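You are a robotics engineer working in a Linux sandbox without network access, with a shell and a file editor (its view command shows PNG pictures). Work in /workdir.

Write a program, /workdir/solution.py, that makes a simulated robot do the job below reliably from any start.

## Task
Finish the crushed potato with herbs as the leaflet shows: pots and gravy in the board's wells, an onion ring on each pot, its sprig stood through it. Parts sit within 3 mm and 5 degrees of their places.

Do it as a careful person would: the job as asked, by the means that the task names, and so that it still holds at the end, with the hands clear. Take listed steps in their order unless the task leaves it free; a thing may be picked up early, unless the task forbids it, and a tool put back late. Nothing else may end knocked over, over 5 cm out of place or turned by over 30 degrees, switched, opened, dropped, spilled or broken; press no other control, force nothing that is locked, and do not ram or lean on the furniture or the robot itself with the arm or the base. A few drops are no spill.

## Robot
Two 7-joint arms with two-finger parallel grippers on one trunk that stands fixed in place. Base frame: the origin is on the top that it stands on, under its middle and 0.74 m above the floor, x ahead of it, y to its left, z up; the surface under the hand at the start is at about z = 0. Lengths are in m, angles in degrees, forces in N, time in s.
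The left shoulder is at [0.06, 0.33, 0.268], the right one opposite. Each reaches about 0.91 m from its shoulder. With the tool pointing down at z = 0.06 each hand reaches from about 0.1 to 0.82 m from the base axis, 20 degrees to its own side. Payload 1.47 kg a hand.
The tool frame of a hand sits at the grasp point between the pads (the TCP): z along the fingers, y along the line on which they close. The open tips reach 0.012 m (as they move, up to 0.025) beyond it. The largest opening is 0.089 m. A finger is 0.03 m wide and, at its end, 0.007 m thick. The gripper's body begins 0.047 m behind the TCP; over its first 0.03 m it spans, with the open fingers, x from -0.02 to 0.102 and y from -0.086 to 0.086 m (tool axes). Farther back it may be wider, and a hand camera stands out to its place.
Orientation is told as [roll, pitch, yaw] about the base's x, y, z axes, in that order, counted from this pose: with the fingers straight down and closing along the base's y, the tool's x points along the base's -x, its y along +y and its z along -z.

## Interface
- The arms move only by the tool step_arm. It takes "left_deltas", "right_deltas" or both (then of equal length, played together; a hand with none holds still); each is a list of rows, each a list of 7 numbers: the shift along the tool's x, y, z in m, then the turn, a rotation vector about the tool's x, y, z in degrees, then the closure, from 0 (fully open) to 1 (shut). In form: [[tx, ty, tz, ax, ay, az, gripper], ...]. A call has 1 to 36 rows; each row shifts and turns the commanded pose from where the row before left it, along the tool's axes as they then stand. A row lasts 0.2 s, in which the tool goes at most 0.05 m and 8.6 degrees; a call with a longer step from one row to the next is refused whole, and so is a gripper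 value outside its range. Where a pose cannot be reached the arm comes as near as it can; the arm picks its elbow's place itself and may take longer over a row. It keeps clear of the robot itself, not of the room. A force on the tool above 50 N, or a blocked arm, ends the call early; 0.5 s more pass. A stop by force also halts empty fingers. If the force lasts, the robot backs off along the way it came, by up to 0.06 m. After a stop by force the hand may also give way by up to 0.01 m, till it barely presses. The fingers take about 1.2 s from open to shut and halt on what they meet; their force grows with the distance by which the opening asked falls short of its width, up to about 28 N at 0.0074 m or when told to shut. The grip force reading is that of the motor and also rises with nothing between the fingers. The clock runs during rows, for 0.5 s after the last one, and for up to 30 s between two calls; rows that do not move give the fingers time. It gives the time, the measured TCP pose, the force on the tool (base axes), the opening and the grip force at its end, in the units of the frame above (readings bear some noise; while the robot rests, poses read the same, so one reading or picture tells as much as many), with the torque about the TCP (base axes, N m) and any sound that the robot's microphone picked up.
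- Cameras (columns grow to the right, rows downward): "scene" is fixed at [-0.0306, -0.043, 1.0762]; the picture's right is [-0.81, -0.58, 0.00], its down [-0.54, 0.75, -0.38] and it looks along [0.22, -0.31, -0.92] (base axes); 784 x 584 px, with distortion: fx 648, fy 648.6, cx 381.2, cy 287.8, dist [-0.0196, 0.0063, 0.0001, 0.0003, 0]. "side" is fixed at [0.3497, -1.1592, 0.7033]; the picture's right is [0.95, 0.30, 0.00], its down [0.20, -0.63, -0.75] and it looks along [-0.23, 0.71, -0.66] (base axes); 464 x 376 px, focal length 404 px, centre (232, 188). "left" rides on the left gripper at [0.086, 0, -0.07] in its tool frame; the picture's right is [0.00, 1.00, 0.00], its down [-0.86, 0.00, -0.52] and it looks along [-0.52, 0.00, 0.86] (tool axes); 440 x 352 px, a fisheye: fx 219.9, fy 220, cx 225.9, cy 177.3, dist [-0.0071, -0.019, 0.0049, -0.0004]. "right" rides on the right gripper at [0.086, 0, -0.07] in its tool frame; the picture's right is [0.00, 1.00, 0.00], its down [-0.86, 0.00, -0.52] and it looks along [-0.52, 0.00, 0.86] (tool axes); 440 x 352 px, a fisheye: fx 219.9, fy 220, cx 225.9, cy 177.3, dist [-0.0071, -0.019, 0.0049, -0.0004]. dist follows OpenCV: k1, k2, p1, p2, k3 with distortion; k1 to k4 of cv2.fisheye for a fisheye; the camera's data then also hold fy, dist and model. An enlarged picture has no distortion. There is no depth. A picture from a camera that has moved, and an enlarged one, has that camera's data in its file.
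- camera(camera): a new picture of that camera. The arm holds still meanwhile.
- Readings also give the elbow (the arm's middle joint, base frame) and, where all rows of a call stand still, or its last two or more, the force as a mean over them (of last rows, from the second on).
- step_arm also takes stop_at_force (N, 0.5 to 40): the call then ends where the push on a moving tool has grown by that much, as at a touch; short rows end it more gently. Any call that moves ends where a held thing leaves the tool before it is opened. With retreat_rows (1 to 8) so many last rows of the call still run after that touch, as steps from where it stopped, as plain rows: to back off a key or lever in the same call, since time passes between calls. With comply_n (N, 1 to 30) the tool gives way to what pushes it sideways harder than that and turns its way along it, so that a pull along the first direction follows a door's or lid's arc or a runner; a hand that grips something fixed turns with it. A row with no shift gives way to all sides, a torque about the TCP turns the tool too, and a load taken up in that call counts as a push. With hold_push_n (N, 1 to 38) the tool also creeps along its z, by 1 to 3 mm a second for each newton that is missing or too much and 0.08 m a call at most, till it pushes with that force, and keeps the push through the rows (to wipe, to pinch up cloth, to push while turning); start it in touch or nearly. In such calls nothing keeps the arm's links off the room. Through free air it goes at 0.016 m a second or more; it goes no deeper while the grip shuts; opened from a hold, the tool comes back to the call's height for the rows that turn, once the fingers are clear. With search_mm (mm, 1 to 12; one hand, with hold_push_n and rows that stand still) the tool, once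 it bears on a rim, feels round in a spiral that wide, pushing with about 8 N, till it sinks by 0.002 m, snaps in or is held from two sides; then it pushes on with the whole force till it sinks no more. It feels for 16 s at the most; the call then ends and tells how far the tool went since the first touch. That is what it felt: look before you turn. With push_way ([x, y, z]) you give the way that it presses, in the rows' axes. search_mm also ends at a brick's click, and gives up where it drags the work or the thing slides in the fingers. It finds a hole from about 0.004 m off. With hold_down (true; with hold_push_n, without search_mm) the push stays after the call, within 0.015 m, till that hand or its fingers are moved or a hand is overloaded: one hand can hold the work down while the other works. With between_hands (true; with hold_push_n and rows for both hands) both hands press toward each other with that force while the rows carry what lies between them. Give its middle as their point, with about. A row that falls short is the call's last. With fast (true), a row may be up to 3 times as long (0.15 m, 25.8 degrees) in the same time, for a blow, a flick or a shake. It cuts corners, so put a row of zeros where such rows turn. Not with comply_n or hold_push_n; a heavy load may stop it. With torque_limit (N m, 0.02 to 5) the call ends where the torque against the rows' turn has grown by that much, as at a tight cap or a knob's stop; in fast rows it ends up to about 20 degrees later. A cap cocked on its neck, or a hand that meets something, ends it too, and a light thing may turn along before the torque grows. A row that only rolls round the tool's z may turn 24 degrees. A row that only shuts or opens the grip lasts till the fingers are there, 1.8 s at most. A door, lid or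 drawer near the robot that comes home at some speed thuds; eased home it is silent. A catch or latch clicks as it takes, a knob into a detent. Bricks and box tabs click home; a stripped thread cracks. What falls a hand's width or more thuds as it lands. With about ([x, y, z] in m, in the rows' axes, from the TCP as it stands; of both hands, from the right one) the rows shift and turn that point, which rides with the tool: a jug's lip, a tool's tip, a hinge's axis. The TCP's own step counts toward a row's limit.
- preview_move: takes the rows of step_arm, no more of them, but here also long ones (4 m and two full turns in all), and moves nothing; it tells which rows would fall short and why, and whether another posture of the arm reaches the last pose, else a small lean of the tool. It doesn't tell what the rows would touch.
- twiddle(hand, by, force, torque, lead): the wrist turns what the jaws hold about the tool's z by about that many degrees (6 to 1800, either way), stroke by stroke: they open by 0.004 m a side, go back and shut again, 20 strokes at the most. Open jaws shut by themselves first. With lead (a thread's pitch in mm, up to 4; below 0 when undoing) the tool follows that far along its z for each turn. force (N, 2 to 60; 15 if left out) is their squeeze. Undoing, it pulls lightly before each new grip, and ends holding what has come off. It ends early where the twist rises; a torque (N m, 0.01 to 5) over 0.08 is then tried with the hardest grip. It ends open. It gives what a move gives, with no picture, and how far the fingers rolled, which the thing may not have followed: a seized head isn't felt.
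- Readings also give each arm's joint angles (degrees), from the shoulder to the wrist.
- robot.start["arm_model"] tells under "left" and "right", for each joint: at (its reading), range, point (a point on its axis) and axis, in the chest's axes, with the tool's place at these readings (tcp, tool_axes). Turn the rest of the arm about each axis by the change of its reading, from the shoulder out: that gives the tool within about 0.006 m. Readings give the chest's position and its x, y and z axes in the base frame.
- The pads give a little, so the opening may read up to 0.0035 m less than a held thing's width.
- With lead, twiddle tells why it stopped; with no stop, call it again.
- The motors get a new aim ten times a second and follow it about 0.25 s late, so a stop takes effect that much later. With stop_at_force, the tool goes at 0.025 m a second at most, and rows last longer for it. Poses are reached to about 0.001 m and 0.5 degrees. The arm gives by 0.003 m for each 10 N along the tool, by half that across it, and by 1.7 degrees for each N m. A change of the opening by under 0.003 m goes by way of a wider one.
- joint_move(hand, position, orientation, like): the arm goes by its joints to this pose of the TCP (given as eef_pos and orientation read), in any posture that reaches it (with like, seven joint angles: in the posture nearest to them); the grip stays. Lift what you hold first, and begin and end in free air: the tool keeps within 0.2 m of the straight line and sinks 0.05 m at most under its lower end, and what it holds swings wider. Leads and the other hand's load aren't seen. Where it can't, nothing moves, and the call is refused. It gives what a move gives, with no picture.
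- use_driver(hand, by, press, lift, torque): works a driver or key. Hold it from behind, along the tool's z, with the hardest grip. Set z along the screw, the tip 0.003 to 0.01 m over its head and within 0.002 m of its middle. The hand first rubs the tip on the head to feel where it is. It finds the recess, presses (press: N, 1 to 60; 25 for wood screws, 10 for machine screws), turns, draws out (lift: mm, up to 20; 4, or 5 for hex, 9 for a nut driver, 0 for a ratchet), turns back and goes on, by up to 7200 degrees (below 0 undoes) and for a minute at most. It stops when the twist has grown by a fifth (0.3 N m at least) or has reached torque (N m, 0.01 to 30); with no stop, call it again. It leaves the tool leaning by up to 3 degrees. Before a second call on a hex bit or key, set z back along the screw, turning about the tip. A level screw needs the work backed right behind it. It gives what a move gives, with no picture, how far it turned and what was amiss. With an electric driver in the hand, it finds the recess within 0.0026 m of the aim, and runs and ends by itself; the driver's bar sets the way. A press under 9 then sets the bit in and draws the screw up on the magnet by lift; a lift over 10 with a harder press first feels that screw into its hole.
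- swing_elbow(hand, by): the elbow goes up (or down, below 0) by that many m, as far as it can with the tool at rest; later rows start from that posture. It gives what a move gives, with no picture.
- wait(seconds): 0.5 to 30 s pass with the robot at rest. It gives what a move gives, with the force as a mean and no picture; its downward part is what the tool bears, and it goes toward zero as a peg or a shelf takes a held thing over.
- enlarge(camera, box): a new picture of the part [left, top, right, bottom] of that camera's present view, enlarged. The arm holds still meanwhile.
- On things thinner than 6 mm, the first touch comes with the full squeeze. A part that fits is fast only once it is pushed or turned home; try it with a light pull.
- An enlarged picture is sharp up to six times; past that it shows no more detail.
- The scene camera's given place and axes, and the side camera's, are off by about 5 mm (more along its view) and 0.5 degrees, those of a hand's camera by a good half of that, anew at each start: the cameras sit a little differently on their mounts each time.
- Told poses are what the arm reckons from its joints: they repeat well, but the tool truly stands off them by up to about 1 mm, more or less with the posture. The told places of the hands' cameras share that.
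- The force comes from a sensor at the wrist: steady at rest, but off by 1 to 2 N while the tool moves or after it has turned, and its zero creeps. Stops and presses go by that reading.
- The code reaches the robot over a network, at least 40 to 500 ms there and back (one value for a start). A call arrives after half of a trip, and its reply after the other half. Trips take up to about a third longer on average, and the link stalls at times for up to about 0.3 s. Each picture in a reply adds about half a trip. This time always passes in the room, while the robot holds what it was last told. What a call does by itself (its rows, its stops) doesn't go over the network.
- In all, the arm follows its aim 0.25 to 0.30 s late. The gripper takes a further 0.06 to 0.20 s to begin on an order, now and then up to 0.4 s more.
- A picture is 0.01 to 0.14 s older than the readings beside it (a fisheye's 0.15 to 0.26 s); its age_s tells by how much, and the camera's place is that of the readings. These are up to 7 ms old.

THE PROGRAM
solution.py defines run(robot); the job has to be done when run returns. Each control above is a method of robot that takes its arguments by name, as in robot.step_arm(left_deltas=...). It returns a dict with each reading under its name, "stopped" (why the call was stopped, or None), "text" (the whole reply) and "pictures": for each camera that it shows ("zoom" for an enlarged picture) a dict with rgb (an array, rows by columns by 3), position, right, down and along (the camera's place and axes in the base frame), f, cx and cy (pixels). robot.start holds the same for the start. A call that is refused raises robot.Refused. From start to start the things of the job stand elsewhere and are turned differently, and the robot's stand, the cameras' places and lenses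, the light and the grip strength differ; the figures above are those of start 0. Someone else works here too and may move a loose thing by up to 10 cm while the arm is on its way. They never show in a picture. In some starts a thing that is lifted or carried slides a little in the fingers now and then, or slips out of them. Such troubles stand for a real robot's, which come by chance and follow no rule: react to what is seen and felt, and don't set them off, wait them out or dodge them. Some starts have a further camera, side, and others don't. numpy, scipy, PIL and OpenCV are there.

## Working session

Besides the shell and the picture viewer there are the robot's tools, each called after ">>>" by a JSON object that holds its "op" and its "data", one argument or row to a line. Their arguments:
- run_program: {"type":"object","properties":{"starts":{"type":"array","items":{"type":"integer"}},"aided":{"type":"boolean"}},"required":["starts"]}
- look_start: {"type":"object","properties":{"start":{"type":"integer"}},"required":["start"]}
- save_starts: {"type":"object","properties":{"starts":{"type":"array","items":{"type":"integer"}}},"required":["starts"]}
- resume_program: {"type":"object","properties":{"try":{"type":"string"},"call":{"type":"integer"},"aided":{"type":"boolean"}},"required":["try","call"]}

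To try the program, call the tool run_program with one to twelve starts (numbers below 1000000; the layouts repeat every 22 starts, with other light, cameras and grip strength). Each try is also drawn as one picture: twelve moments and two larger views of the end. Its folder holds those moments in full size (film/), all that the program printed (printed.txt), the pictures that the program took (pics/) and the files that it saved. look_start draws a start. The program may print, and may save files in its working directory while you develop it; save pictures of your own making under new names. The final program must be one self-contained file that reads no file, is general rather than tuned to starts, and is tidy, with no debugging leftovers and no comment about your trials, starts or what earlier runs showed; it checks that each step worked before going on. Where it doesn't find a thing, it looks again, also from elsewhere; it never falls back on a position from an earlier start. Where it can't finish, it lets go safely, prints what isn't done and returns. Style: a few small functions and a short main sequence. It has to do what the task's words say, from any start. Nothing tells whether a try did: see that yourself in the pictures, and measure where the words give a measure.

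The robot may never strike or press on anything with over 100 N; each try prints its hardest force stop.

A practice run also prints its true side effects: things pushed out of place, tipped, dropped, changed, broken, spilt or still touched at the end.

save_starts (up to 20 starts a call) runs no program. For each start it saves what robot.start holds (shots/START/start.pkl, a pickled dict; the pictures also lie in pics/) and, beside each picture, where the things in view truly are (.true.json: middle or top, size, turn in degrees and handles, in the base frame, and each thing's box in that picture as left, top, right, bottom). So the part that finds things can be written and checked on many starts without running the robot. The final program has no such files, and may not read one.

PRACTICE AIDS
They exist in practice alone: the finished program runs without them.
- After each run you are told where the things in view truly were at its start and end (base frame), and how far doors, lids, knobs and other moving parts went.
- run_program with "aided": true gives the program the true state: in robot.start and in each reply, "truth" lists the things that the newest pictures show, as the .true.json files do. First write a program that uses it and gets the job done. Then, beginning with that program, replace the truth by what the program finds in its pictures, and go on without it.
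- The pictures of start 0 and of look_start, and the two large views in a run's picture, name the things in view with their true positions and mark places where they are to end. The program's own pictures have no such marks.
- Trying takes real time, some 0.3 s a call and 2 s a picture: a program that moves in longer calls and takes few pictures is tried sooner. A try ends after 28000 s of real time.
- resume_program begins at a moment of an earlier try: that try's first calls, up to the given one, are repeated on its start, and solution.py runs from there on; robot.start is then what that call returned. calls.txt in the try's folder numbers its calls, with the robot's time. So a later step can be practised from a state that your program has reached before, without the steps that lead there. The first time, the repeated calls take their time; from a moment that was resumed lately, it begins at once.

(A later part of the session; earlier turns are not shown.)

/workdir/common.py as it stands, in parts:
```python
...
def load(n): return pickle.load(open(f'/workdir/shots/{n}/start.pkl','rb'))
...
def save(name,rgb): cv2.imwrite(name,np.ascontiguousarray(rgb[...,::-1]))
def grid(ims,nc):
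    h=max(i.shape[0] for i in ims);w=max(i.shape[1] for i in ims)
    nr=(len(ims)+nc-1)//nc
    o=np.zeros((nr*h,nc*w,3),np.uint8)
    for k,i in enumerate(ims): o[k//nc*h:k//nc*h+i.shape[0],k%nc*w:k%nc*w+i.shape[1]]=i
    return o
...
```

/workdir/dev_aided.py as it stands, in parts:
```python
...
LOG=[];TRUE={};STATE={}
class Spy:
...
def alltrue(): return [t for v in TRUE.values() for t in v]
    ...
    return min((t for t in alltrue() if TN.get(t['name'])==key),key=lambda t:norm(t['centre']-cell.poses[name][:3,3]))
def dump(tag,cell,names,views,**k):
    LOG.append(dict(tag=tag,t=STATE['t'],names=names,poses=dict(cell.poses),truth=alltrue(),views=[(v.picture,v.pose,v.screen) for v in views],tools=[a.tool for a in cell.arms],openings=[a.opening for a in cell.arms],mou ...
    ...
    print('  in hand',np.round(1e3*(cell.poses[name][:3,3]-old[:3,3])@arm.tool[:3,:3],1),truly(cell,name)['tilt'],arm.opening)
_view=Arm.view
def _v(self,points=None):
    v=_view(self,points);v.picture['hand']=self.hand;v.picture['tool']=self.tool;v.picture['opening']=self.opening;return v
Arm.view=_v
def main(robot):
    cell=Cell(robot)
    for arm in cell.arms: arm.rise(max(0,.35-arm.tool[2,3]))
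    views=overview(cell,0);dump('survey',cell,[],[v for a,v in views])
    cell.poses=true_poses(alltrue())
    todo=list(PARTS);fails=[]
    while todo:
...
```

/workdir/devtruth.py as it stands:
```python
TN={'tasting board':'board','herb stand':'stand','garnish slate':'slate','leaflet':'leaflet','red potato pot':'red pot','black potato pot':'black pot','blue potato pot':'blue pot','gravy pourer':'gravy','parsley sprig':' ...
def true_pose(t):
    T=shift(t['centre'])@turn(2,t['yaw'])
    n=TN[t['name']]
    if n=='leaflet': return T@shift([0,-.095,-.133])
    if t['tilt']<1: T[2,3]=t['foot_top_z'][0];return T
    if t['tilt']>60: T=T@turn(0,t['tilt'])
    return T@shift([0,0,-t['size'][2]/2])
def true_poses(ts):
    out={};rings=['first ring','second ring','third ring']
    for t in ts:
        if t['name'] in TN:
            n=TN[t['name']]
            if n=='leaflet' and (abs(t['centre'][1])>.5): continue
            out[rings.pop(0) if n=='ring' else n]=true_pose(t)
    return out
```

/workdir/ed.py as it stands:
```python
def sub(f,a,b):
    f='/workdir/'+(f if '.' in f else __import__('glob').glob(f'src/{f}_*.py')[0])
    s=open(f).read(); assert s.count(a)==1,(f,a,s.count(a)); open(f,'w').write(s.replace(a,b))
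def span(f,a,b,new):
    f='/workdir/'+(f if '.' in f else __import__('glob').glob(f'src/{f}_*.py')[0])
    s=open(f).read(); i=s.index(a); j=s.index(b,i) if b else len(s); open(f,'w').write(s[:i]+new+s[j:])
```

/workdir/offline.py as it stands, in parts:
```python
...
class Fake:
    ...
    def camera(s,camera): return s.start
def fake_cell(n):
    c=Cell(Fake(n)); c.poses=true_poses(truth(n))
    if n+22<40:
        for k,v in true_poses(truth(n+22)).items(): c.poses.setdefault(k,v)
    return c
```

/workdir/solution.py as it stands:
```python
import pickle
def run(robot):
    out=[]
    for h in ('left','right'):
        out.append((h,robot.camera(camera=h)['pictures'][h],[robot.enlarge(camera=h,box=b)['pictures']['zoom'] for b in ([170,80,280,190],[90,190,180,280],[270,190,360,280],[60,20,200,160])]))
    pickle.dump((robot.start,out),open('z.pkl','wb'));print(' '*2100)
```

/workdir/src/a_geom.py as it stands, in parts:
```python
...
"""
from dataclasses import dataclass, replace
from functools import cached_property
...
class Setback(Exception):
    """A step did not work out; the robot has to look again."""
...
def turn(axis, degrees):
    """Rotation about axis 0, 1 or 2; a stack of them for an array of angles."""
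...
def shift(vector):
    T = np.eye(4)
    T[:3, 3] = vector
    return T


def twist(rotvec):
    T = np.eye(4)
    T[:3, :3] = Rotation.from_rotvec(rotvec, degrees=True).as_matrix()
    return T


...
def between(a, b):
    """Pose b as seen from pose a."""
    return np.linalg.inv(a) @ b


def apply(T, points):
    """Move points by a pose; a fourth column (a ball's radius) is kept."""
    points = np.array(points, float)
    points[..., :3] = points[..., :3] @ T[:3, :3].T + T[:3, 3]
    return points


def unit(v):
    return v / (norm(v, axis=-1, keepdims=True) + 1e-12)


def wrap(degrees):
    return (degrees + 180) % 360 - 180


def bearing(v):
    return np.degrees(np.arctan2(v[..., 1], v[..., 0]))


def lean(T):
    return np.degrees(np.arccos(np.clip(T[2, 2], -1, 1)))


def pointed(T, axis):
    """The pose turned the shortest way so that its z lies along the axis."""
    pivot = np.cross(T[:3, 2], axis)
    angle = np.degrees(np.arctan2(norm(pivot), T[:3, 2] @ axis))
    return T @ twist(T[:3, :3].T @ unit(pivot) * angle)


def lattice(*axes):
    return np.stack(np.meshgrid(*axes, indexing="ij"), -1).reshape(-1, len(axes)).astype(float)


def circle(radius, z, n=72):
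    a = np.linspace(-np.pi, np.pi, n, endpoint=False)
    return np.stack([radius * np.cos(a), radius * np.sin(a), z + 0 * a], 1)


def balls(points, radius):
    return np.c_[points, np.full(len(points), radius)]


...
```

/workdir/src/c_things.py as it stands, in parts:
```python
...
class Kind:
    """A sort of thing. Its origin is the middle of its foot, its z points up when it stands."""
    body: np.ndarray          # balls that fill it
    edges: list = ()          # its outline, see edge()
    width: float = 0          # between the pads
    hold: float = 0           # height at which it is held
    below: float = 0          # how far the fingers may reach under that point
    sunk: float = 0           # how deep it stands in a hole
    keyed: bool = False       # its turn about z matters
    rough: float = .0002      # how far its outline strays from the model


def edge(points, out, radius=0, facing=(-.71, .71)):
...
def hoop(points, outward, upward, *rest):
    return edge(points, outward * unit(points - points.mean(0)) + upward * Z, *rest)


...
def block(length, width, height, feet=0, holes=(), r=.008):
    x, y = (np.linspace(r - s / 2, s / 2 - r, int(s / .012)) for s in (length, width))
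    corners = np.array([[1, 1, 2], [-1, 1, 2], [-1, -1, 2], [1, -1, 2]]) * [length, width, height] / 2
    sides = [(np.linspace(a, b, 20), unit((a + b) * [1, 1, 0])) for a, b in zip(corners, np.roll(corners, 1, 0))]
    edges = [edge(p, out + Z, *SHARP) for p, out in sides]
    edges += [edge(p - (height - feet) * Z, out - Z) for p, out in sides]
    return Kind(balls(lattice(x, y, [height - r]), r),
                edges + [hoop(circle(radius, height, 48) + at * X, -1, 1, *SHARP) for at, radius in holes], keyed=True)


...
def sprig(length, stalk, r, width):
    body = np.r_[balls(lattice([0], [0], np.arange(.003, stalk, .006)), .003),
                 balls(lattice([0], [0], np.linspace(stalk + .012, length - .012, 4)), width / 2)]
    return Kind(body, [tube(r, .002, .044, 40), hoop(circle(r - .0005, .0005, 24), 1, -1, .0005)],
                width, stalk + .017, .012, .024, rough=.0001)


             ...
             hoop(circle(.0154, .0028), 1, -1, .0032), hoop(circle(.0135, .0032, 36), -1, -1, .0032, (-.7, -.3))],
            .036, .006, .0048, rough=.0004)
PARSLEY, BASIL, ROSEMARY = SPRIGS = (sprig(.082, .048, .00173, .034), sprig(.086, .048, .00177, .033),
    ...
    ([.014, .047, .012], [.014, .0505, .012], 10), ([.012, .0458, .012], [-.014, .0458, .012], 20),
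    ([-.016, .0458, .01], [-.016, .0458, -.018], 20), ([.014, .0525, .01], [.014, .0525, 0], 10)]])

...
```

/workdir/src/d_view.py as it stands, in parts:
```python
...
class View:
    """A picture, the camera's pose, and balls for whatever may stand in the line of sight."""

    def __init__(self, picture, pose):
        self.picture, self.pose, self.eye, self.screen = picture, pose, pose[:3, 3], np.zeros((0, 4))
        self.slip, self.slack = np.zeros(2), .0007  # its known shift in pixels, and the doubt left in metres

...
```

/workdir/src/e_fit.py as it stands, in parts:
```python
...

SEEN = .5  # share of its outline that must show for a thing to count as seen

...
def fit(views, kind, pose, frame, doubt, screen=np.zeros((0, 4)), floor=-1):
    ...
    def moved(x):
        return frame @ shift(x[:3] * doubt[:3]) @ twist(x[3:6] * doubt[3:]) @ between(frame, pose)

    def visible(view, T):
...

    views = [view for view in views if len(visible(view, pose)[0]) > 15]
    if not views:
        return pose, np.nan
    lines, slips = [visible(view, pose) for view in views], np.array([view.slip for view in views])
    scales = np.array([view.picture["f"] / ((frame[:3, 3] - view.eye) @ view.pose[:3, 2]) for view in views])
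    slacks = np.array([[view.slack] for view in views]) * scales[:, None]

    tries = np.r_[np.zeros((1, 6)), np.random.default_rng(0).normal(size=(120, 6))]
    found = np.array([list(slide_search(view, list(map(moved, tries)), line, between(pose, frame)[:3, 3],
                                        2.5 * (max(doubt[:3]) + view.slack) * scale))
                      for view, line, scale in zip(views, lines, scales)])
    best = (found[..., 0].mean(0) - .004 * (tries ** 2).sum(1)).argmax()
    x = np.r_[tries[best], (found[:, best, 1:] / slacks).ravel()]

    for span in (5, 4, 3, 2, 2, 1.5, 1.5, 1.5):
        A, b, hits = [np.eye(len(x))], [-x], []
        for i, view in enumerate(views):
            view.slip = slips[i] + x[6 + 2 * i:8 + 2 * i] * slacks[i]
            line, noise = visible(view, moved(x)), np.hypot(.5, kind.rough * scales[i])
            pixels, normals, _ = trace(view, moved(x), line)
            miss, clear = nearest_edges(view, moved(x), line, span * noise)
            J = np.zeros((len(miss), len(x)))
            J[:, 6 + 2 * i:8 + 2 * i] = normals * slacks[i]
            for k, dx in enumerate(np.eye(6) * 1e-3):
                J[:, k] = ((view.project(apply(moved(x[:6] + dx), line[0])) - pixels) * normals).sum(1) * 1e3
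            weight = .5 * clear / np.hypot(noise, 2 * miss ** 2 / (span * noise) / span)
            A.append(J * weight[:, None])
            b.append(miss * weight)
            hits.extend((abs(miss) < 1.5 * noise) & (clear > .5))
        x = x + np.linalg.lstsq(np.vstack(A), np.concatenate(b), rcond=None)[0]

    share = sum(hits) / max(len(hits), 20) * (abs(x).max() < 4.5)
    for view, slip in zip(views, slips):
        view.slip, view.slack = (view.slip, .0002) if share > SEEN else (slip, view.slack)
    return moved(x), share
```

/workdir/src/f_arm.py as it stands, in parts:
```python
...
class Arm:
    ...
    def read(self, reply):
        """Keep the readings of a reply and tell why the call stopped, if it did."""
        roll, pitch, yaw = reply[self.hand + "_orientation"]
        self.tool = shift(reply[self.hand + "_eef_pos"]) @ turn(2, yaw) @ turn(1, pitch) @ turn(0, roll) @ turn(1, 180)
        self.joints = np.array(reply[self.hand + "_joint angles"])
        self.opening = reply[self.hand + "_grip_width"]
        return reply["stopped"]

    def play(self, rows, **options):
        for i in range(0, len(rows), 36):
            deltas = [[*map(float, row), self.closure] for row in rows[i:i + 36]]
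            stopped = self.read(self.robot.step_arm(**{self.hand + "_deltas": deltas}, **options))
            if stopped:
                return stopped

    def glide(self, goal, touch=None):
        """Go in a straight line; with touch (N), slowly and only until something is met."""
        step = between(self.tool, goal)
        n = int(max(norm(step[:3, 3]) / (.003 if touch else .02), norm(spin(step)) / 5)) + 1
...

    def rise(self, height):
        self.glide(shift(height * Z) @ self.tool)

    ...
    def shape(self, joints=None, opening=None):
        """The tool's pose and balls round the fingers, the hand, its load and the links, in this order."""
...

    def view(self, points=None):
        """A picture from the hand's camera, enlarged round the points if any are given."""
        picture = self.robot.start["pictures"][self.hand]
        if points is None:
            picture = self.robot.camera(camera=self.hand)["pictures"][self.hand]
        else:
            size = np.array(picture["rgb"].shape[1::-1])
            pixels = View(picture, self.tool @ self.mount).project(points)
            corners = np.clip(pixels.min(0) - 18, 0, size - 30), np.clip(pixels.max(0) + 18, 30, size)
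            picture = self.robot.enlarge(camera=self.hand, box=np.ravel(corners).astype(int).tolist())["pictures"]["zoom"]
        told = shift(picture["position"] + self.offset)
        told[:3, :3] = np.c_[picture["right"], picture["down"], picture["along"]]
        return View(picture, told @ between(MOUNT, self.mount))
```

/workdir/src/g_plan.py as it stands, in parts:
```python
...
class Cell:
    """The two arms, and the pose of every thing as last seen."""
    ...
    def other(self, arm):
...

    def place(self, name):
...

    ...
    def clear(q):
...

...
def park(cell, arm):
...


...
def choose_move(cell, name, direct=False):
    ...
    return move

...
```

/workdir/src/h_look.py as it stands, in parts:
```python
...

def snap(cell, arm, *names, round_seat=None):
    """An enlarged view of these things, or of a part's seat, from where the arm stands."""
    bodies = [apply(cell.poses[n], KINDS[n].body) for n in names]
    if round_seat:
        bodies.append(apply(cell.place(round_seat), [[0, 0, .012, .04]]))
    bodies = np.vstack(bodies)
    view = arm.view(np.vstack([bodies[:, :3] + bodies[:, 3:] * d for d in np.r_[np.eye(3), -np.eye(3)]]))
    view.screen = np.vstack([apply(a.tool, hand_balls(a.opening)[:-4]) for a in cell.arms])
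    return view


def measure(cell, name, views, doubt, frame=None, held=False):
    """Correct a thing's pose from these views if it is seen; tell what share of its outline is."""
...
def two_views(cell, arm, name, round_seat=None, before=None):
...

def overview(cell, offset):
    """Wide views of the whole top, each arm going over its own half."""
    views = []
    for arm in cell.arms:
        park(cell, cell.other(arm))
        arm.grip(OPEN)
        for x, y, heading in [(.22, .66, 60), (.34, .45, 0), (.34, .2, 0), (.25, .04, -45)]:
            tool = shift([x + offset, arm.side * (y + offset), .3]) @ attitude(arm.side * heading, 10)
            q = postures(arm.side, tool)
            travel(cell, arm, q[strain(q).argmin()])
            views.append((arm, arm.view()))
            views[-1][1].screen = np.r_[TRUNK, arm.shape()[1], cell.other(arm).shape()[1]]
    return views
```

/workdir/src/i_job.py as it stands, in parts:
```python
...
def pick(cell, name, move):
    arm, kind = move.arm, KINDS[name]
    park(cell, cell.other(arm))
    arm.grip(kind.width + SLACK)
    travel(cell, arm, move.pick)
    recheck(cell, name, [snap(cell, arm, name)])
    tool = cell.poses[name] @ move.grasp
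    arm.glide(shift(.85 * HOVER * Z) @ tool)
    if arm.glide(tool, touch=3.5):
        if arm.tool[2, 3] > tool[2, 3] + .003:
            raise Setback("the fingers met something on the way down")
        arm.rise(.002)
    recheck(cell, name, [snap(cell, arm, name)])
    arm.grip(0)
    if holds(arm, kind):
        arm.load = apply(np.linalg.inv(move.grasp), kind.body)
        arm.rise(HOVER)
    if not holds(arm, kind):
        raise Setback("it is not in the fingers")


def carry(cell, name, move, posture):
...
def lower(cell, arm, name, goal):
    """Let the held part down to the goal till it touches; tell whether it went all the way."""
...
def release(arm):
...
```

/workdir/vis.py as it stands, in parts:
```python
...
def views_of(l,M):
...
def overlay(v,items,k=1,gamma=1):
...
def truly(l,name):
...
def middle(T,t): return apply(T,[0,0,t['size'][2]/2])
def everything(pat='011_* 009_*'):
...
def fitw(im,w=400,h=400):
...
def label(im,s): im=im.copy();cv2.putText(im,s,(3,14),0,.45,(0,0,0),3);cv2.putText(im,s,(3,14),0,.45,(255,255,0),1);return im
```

View /workdir/v/a.png

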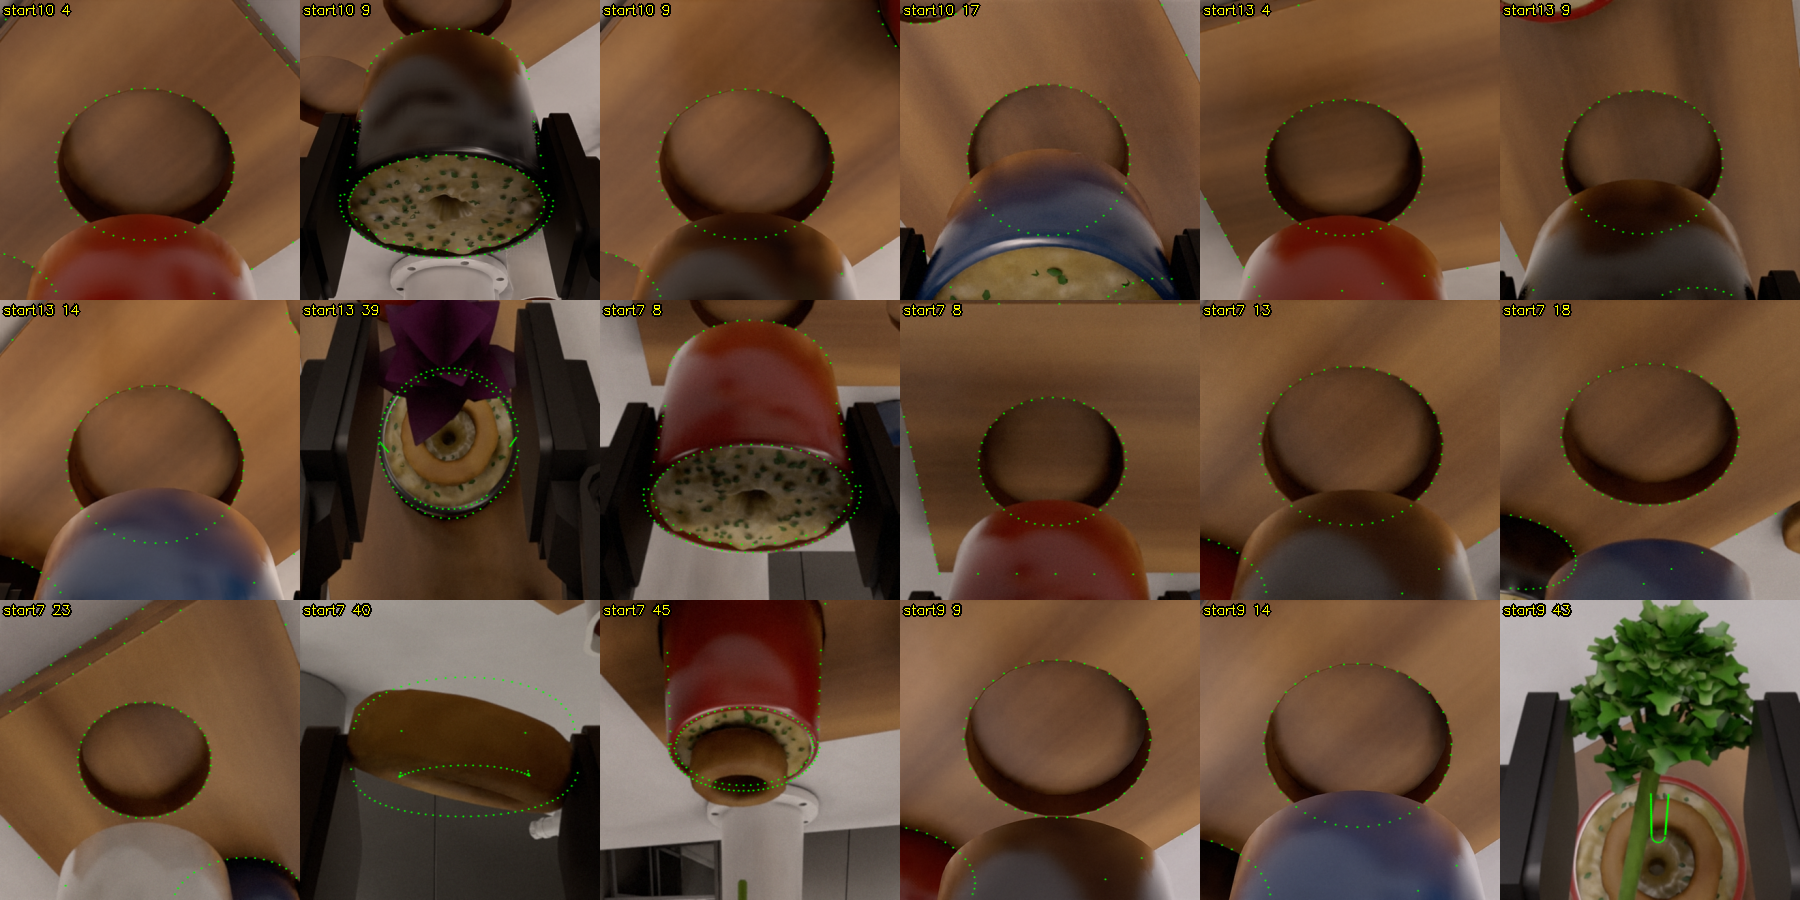

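```bash
cd /workdir && python - <<'E'
from ed import *
sub('c','''    rough: float = .0002      # how far its outline strays from the model
''','''    rough: float = .0002      # how far its outline strays from the model
    stretch: float = .004     # and by what share its size does
''')
sub('c','rough=.0004)','rough=.0004, stretch=.025)')
sub('c','[.014, .0525, 0], 10)]])','[.014, .0525, 0], 10)]], stretch=0)')
sub('e','''        return frame @ shift(x[:3] * doubt[:3]) @ twist(x[3:6] * doubt[3:]) @ between(frame, pose)
''','''        size = np.diag(1 + x[6] * kind.stretch * np.array([1, 1, 1, 0]))
        return frame @ shift(x[:3] * doubt[:3]) @ twist(x[3:6] * doubt[3:]) @ size @ between(frame, pose)
''')
sub('e','tries = np.r_[np.zeros((1, 6)), np.random.default_rng(0).normal(size=(120, 6))]','tries = np.r_[np.zeros((1, 7)), np.random.default_rng(0).normal(size=(120, 7))]')
sub('e','x[6 + 2 * i:8 + 2 * i] *','x[7 + 2 * i:9 + 2 * i] *')
sub('e','J[:, 6 + 2 * i:8 + 2 * i]','J[:, 7 + 2 * i:9 + 2 * i]')
sub('e','np.eye(6) * 1e-3','np.eye(7) * 1e-3')
sub('e','moved(x[:6] + dx)','moved(x[:7] + dx)')
sub('e','    return moved(x), share','    return moved(np.r_[x[:6], 0]), share')
E
cat > t.py <<'E'
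exec(open('shape.py').read())
s=open('src/e_fit.py').read().replace("hits.extend((abs(miss) < 1.5 * noise) & (clear > .5))","hits.extend((abs(miss) < 1.5 * noise) & (clear > .5));R[:]=(R if i else [])+[np.c_[abs(miss)/noise,clear]]");exec(s);R=[];SEEN=.4
c=fake_cell(0);ims=[];A=list(everything('011_*'));rng=np.random.default_rng(0);out=[]
def both(name,mk,*a):
    P=dict(c.poses);vs=mk()
    for v in vs:
        while True:
            o=A[rng.integers(len(A))][2]
            if o['tag'] in('inspect','recheck') and KINDS[o['names'][0]].width!=KINDS[name].width and not(KINDS[o['names'][0]] in SPRIGS and KINDS[name] in SPRIGS): break
        v.picture=dict(v.picture,rgb=cv2.resize(o['views'][0][0]['rgb'],v.picture['rgb'].shape[1::-1]))
    R.clear();qf=measure(c,name,vs,*a);f=np.vstack(R) if R else None;c.poses=P
    R.clear();q=measure(c,name,mk(),*a)
    if R: out.append((n,i,l['tag'],name,q,qf,np.vstack(R),f))
    return q
for n,i,l,M in A:
    if l['tag'] not in('hand','recheck'): continue
    name=l['names'][0];kind=KINDS[name];c.poses=dict(l['poses']);t=truly(l,name);old=c.poses[name]
    if abs(t['tilt']-lean(old))>6 or t['tilt']>100 or norm(middle(old,t)-t['centre'])>.008: continue
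    if l['tag']=='recheck':
        if A[0] and l['tools'][l['views'][0][0]['hand']=='right'][2,3]>old[2,3]+kind.hold+.04: both(name,lambda:views_of(l,M),[.002,.002,.0005,1,1,2])
        continue
    base=l['names'][1];tb=truly(l,base);tool=l['tools'][l['hand']=='right']
    def mk():
        vs=views_of(l,M)
        for v in vs[:2]: v.slack=.0002
        return vs
    qb=both(base,lambda:mk()[1:2],[.002,.002,.0003,.1,.1,.3],c.place(name))
    F=shift(apply(old,kind.hold*Z))@turn(2,bearing(tool[:,1])-90)
    q=both(name,lambda:mk()[:1]+mk()[2:],[.0012,.0005,.002,1,3,2],F,True)
    if kind not in SPRIGS: print(name[-4:],(1e3*(middle(c.poses[name],t)-t['centre']-middle(c.poses[base],tb)+tb['centre'])@F[:3,:3]).round(1),end=' ')
pickle.dump(out,open('sep.pkl','wb'))
E
OMP_NUM_THREADS=1 python t.py | sed 's/  */ /g'
cat > t2.py <<'E'
import pickle,numpy as np
out=pickle.load(open('sep.pkl','rb'))
for m,cl in ((1.5,.5),(1,.5),(1,.4),(.7,.4),(.7,.3),(.5,.3)):
    print('\n',m,cl)
    for k in ('board','pot','gravy','ring','sprig'):
        o=[x for x in out if k in x[3] or k=='sprig' and x[3] in('basil','parsley','rosemary')]
        f=lambda r:((r[:,0]<m)&(r[:,1]>cl)).sum()/max(20,len(r))
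        print('  ',k,len(o),np.sort([f(x[6]) for x in o])[:3].round(2),np.sort([f(x[7]) for x in o])[-3:].round(2),end='')
E
python t2.py
```

```text
 pot [ 0.9 0.5 -0.1] pot [-0.8 -0.4 1.1] pot [-0.4 -0.2 0.5] ravy [ 1. -0.8 -0.5] ring [ 0.4 -0.7 -0.7] ring [-0.6 -0.1 -0.9] pot [1.4 0.8 0.3] pot [ 0.2 0.6 -0.1] pot [-0.6 2. 0.1] ravy [ 0.7 0.3 -0.3] ring [-1.3 -1.4 -1.4] ring [ 0.1 -0.3 -0.5] ring [ 1.5 -0.4 -1. ] pot [ 0.4 -0.6 -0.1] pot [-0.2 0.2 -0.3] pot [-0.1 0.2 -1. ] ravy [ 0.4 1.1 -0.8] ring [-0.9 0.4 -0.2] ring [-0.2 -0.7 -0.4] pot [-1.4 0.3 0.8] pot [1.4 0.8 1.8] pot [0.2 1.1 1.1] ravy [ 0.7 -0.3 1.2] ring [-1.5 0.9 -0. ] ring [ 0.7 0.3 -0.6] ring [ 0.7 -0.1 -0.1] 
 1.5 0.5
   board 16 [0.48 0.5  0.56] [0.33 0.33 0.39]   pot 45 [0.57 0.59 0.61] [0.3  0.33 0.34]   gravy 8 [0.81 0.83 0.85] [0.18 0.39 0.44]   ring 20 [0.79 0.86 0.87] [0.62 0.7  0.76]   sprig 14 [0.37 0.39 0.5 ] [0.16 0.17 0.29]
 1 0.5
   board 16 [0.32 0.34 0.38] [0.23 0.23 0.24]   pot 45 [0.36 0.45 0.55] [0.23 0.23 0.25]   gravy 8 [0.77 0.81 0.82] [0.14 0.28 0.31]   ring 20 [0.74 0.81 0.83] [0.52 0.61 0.7 ]   sprig 14 [0.32 0.34 0.39] [0.11 0.16 0.22]
 1 0.4
   board 16 [0.34 0.34 0.38] [0.25 0.26 0.28]   pot 45 [0.36 0.48 0.56] [0.29 0.3  0.32]   gravy 8 [0.79 0.82 0.87] [0.18 0.32 0.35]   ring 20 [0.84 0.85 0.87] [0.6  0.71 0.72]   sprig 14 [0.32 0.39 0.42] [0.16 0.18 0.28]
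 0.7 0.4
   board 16 [0.23 0.27 0.29] [0.21 0.22 0.26]   pot 45 [0.19 0.4  0.43] [0.19 0.2  0.26]   gravy 8 [0.64 0.78 0.81] [0.13 0.22 0.23]   ring 20 [0.65 0.69 0.73] [0.51 0.57 0.63]   sprig 14 [0.26 0.29 0.29] [0.11 0.12 0.21]
 0.7 0.3
   board 16 [0.25 0.29 0.31] [0.25 0.26 0.28]   pot 45 [0.22 0.4  0.43] [0.23 0.27 0.33]   gravy 8 [0.65 0.78 0.81] [0.2  0.24 0.28]   ring 20 [0.66 0.74 0.74] [0.57 0.61 0.68]   sprig 14 [0.27 0.29 0.32] [0.17 0.22 0.24]
 0.5 0.3
   board 16 [0.16 0.2  0.22] [0.18 0.2  0.21]   pot 45 [0.16 0.32 0.36] [0.19 0.21 0.25]   gravy 8 [0.56 0.66 0.73] [0.17 0.17 0.22]   ring 20 [0.54 0.54 0.55] [0.45 0.49 0.52]   sprig 14 [0.17 0.18 0.21] [0.14 0.16 0.18]
```

```bash
cd /workdir && python - <<'E'
from ed import *
sub('e','SEEN = .5 ','SEEN = .45 ')
sub('c','''    return Kind(balls(lattice(x, y, [height - r]), r),
                edges + [hoop(circle(radius, height, 48) + at * X, -1, 1, *SHARP) for at, radius in holes], keyed=True)
''','''    edges += [hoop(circle(radius, height) + at * X, -1, 1, *SHARP) for at, radius in holes]
    return Kind(balls(lattice(x, y, [height - r]), r), edges, keyed=True, rough=.0004, stretch=.002)
''')
sub('c','rough=.0001)','rough=.00015)')
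E
cat > t.py <<'E'
exec(open('shape.py').read())
c=fake_cell(0);ims=[]
for n,i,l,M in everything('011_*'):
    if l['tag']!='verify': continue
    name,base=l['names'];kind=KINDS[name];c.poses=dict(l['poses']);vs=views_of(l,M);t=truly(l,name);tb=truly(l,base)
    qb=measure(c,base,vs,[.002,.002,.0003,.1,.1,.3],c.place(name))
    c.poses[name]=c.place(name)
    q=measure(c,name,vs,[.001,.001,.0002,3,3,.01] if kind in SPRIGS else [.002,.002,.0005,1,1,3],c.place(name)@shift(.012*Z))
    print(n[9:],i,name,round(qb,2),round(q,2),(1e3*(middle(c.poses[name],t)-middle(c.place(name),t))).round(1),'err',(1e3*(middle(c.poses[name],t)-t['centre']-middle(c.poses[base],tb)+tb['centre'])).round(1),t['tilt'],lean(c.poses[name]).round(1),*([wrap(bearing(c.poses[name][:,0])-t['yaw']).round(1)]*kind.keyed))
    if kind in SPRIGS:
        for v in vs: ims.append(label(fitw(overlay(v,[(kind,c.poses[name],(0,255,0)),(POT,c.poses[base],(0,255,255))],1,.7),300,300),f"{n[4:]} {i}"))
save('v/a.png',grid(ims[:18],6))
E
OMP_NUM_THREADS=1 python t.py | sed 's/  */ /g'
```

```text
10 5 red pot 0.98 0.91 [0.2 0.4 0.1] err [ 0.3 -0.5 -0.4] 0 0.4
10 10 black pot 0.96 0.87 [ 0.4 -0.3 -0.2] err [ 0.1 -0.3 -0.7] 0 0.3
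10 18 blue pot 0.95 0.91 [ 0.5 -0.4 0.4] err [ 0.6 0.6 -0.1] 0 0.2
10 23 gravy 0.98 0.95 [ 0.9 0.1 -0.2] err [ 0.2 0.1 -0.8] 0 0.3 -0.5
10 28 first ring 0.82 0.96 [0.9 0.9 0.1] err [-0.1 0.9 0.6] 0 0.1
10 37 third ring 0.93 0.91 [ 0.9 -0.5 -0.2] err [-0.1 -0.4 0.3] 0 0.5
10 50 parsley 0.69 0.73 [ 0.4 -2.3 -0. ] err [0.4 0.7 0.5] 5 2.4
10 55 rosemary 0.76 0.72 [ 3.4 -2.5 -0.1] err [-0.6 1.6 0.9] 7 5.0
13 5 red pot 0.93 0.8 [-0.3 -0.5 -0.1] err [-0.7 -0.7 -0.6] 0 0.4
13 10 black pot 0.95 0.84 [ 0.1 -0. -0.2] err [-1.1 -0.4 -0.7] 0 0.5
13 15 blue pot 0.88 0.82 [-0.3 -1.3 -0.2] err [-0.1 0.3 -0.7] 0 0.7
13 20 gravy 0.96 0.98 [ 0.2 -0.7 -0.1] err [-0.6 -0.3 -0.6] 0 0.3 -0.2
13 25 first ring 0.82 0.95 [-0.1 1.7 -0.1] err [0.8 0.7 0.4] 0 0.1
13 30 second ring 0.9 0.93 [ 0.4 0.2 -0.1] err [0.4 0.2 0.4] 0 0.1
13 35 third ring 0.9 0.9 [-0.6 -1.1 -0.1] err [ 0.4 -0.1 0.4] 0 0.4
13 45 basil 0.72 0.64 [-1. -3.1 -0.1] err [-0. 0.8 0.4] 7 4.3
13 50 rosemary 0.73 0.44 [0. 0. 0.] err [-4. 3. 1.] 7 0.0
7 9 red pot 0.97 0.74 [-0.2 -0.5 0.1] err [-0.3 -0.5 -0.5] 0 0.8
7 14 black pot 0.94 0.78 [ 0.4 -0.2 -0.3] err [ 0.3 -0.2 -0.8] 0 0.3
7 19 blue pot 0.96 0.89 [ 1.1 0.2 -0.2] err [ 0.1 0.2 -0.7] 0 0.3
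7 24 gravy 0.96 0.96 [ 0.3 -0.4 -0. ] err [-0.7 -0.4 -0.5] 0 0.5 0.7
7 29 first ring 0.84 0.97 [ 0.1 1.6 -0.1] err [0.1 0.7 0.4] 0 0.1
7 36 second ring 0.88 0.96 [-0.9 0.5 -0. ] err [0.1 0.6 0.5] 0 0.4
7 41 third ring 0.87 0.94 [ 1.5 -0.5 -0.2] err [-0.4 0.6 0.3] 0 0.4
7 46 parsley 0.65 0.55 [ 0.1 -1.5 -0. ] err [ 2. -0.4 0.5] 4 1.6
7 51 rosemary 0.7 0.66 [ 0.8 -4.5 -0.2] err [ 1.9 -0.3 0.8] 7 5.6
7 56 basil 0.68 0.58 [-0.8 -2.2 -0. ] err [ 0.1 -0. 0.5] 3 2.6
9 5 red pot 0.97 0.82 [ 0.8 -0.4 0.4] err [-0.5 0.3 -0.1] 0 0.3
9 10 black pot 0.97 0.9 [-0.3 0.2 0.2] err [ 0.1 0.1 -0.3] 0 0.7
9 15 blue pot 0.98 0.8 [-0.2 0.1 0.2] err [ 0.1 0.2 -0.3] 0 0.3
9 20 gravy 0.88 0.97 [0.3 0.7 0.3] err [ 0.7 0.1 -0.2] 0 0.4 0.6
9 25 first ring 0.83 0.95 [ 0.8 -1. 0.1] err [ 0.8 -0.2 0.6] 0 0.2
9 30 second ring 0.92 0.95 [ 0.7 0.4 -0.2] err [-0.4 -0.6 0.3] 0 0.2
9 35 third ring 0.87 0.95 [ 0. -0.1 -0.2] err [-0.1 0.1 0.3] 0 0.3
9 55 rosemary 0.75 0.57 [ 3.8 -1.2 -0.1] err [-1.5 0.1 0.9] 7 3.6
9 67 basil 0.75 0.91 [-1.6 -2.3 -0.1] err [0.3 0.7 0.4] 5 3.6
```

View /workdir/v/a.png

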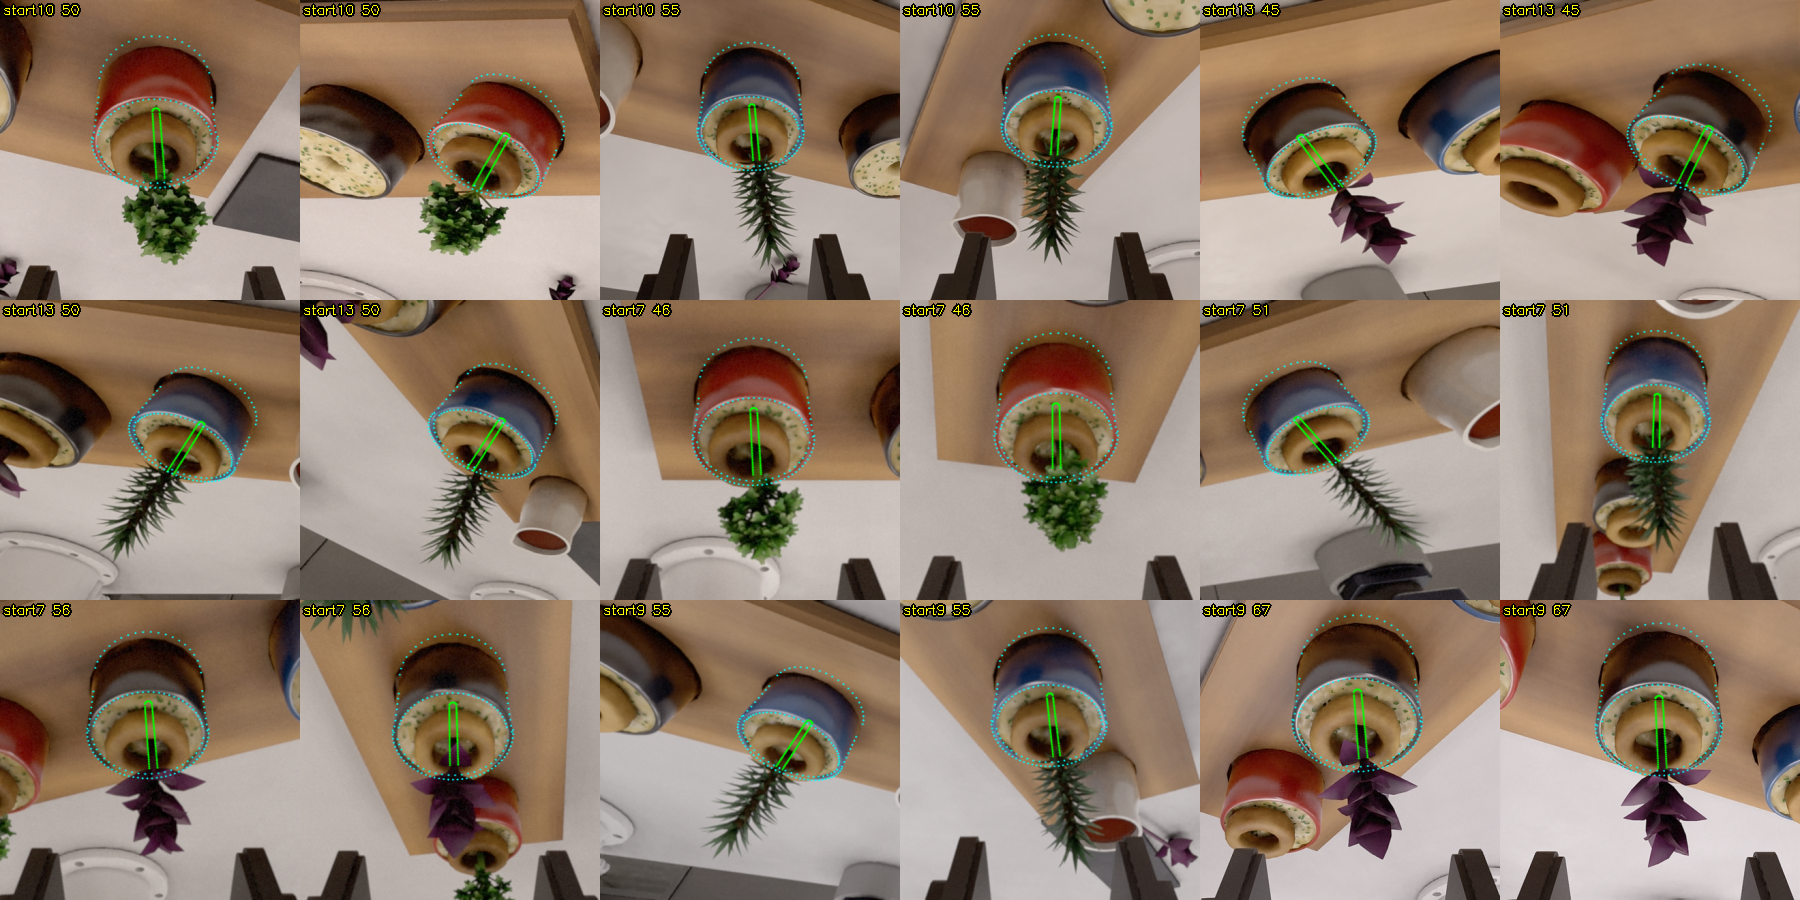

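```bash
cd /workdir && python - <<'E'
from ed import *
sub('h','def overview(','''def inspect(cell, arm, name):
    """Measure a part from two sides; where it is at its place, measure it against what it sits on."""
    kind, pose = KINDS[name], cell.poses[name]
    at_place = norm((pose - cell.place(name))[:3, 3]) < .012
    park(cell, cell.other(arm))
    views = two_views(cell, arm, name, name if at_place else None)
    if at_place and not measure(cell, BASE[name], views, LEVEL, cell.place(name)) > SEEN:
        raise Setback(f"the {BASE[name]} is not where it was")
    if kind in SPRIGS and lean(pose) < 35:
        doubts = [[.002, .002, .0002, 1, 1, .01]]
    elif kind in SPRIGS:
        doubts = [[.005, .005, .005, 8, 8, .01], [.002, .002, .002, 2, 2, .01]]
    else:
        doubts = [[.004, .004, .002, 6, 6, .01], [.001, .001, .001, 1, 1, 100 if kind.keyed else .01]]
    if not [measure(cell, name, views, doubt) for doubt in doubts][-1] > SEEN:
        raise Setback("it is not where it was")
    pose = cell.poses[name]
    if kind not in SPRIGS and lean(pose) < 4:
        cell.poses[name] = shift(-pose[2, 3] * (pose[2, 3] < .0025) * Z) @ pointed(pose, Z)


def recheck(cell, arm, name):
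    if measure(cell, name, [snap(cell, arm, name)], [.0007, .0007, .0003, .3, .3, .5]) < .7 * SEEN:
        raise Setback("it has been moved")


def sight_in_hand(cell, arm, name, watched):
    """Measure the held part and its seat in one frame; if watched, with the other hand's camera too."""
    part, seat = snap(cell, arm, name), snap(cell, arm, round_seat=name)
    part.slack = seat.slack = .0002
    views = [part] if measure(cell, BASE[name], [seat], LEVEL, cell.place(name)) > SEEN else []
    if watched or not views:
        with suppress(Setback):
            others = two_views(cell, cell.other(arm), name, name, part)
            if measure(cell, BASE[name], others, LEVEL / (10 if views else 1), cell.place(name)) > SEEN:
                views += others
    grip = shift(apply(cell.poses[name], KINDS[name].hold * Z)) @ turn(2, bearing(arm.tool[:, 1]) - 90)
    return measure(cell, name, views, [.0012, .0005, .002, 1, 3, 2], grip, held=True) > SEEN


def overview(''')
sub('h','def snap(','''LEVEL = np.array([.002, .002, .0003, .1, .1, .3])  # the doubt about a thing that stands flat


def snap(''')
sub('a','from dataclasses','from contextlib import suppress\nfrom dataclasses')
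sub('i','''    recheck(cell, name, [snap(cell, arm, name)])
    tool =''','''    recheck(cell, arm, name)
    tool =''')
sub('i','''    recheck(cell, name, [snap(cell, arm, name)])
''','')
sub('f','''    def view(self''','''    def calibrate(self, views):
        """Find how the camera really sits on the hand from its open fingers, and correct the views."""
        own = [View(view.picture, MOUNT, slack=1e-5) for view in views]
        error, share = fit(own, FINGERS, np.eye(4), np.eye(4), np.array([.003, .003, .004, .3, .3, .3]))
        before, self.mount = self.mount, between(error, MOUNT) if share > SEEN else self.mount
        for view in views:
            view.pose[:] = view.pose @ between(before, self.mount)

    def view(self''')
sub('d','picture, pose):','picture, pose, slack=.0007):')
sub('d','np.zeros(2), .0007 ','np.zeros(2), slack ')
s=open('dev_aided.py').read()
open('spy.py','w').write(s[:s.index('def dump')]+'''
_view=Arm.view
def _v(self,points=None):
    v=_view(self,points);v.picture['hand']=self.hand;v.picture['tool']=self.tool;v.picture['opening']=self.opening;return v
Arm.view=_v
_measure=measure
def measure(cell,name,views,doubt,frame=None,held=False):
    e=dict(tag=traceback.extract_stack()[-2].name,t=STATE['t'],name=name,poses=dict(cell.poses),truth=alltrue(),views=[(v.picture,v.pose.copy(),v.screen,v.slip,v.slack) for v in views],args=(doubt,frame,held),tools=[a.tool for a in cell.arms])
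    e['share']=_measure(cell,name,views,doubt,frame,held);e['after']=cell.poses[name];LOG.append(e);return e['share']
''')
E
cat > exp2.py <<'E'
def tap(arm,tool):
    arm.glide(tool);arm.glide(tool)
def spiral(arm,tool):
    pts=np.array([[r*np.cos(a),r*np.sin(a),0] for r,a in zip(np.linspace(.0018,.0008,34),np.arange(34)*np.pi/5)]+[[0,0,0]])
    d=np.diff(np.r_[[arm.tool[:3,3]-tool[:3,3]],pts],axis=0)@arm.tool[:3,:3]
    arm.play(np.c_[d,0*d])
def main(robot):
    cell=Cell(robot)
    for arm in cell.arms: arm.rise(max(0,.35-arm.tool[2,3]))
    views=overview(cell,0)
    for arm in cell.arms: arm.calibrate([v for a,v in views if a is arm])
    cell.poses=true_poses(alltrue());k=0;used=[]
    for name in ['rosemary']*6+['parsley']*3+['basil']*3:
      try:
        if name not in used:
            costs={}
            for b in {'red pot','black pot','blue pot'}-set(used): BASE[name]=b;costs[b]=choose_move(cell,name,True).cost
            BASE[name]=min(costs,key=costs.get);used+=[name,BASE[name]]
        move=choose_move(cell,name,True);arm=move.arm
        if not arm: continue
        t=truly(cell,name)
        if norm(t['centre']-apply(cell.poses[name],t['size'][2]/2*Z))>.01: cell.poses[name]=true_pose(t)
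        if norm((cell.poses[name]-cell.place(name))[:3,3])>.012: inspect(cell,arm,name)
        move=choose_move(cell,name,True);arm=move.arm
        pick(cell,name,move);carry(cell,name,move,move.place)
        ok=sight_in_hand(cell,arm,name,True);nv=len(LOG[-1]['views'])
        down=lower(cell,arm,name,cell.place(name))
        grasp=between(cell.poses[name],arm.tool);D=between(cell.place(name),cell.poses[name])
        up=shift(cell.place(name)[:3,3]-cell.poses[name][:3,3]+D[2,3]*Z)@pointed(cell.poses[name],Z);tool=up@grasp;v=k%3;k+=1
        if v==0: tap(arm,shift(.0005*Z)@tool)
        else:
            tool=shift(.001*Z)@tool;tap(arm,tool);spiral(arm,tool)
            if v==2: tool=shift(up[:3,3])@twist(3*np.cross(Z,unit(tool[:3,1]*[1,1,0])))@shift(-up[:3,3])@tool
            tap(arm,shift(-.0005*Z)@tool)
        E=between(cell.place(name),arm.tool@np.linalg.inv(grasp));r=robot.wait(seconds=.5);robot.camera(camera=arm.hand);t0=truly(cell,name)['tilt']
        release(arm);robot.camera(camera=arm.hand);t1=truly(cell,name)['tilt']
        try: inspect(cell,arm,name)
        except Setback as e: print(e)
        t=truly(cell,name);tb=truly(cell,BASE[name])
        print(name,'v',v,ok,nv,down,(1e3*D[:3,3]).round(1),(1e3*E[:3,3]).round(1),round(lean(E),1),r[arm.hand+'_wrist_force'],'tilt',t0,t1,t['tilt'],np.round(1e3*np.subtract(t['centre'],tb['centre']))[:2],'y',arm.tool[:2,1].round(1),'seen',round(1e3*norm((apply(cell.poses[name],.04*Z)-cell.place(name)[:3,3])[:2]),1))
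      except Setback as e:
        print('setback',name,e);release(arm);cell.poses=true_poses(alltrue())
def run(robot):
    try: main(Spy(robot))
    except Exception: print(traceback.format_exc())
    pickle.dump(LOG,open('log.pkl','wb'));print(' '*2100)
E
cat src/*.py devtruth.py spy.py exp2.py > solution.py; python -c "import solution"
```

```text
(no output)
```

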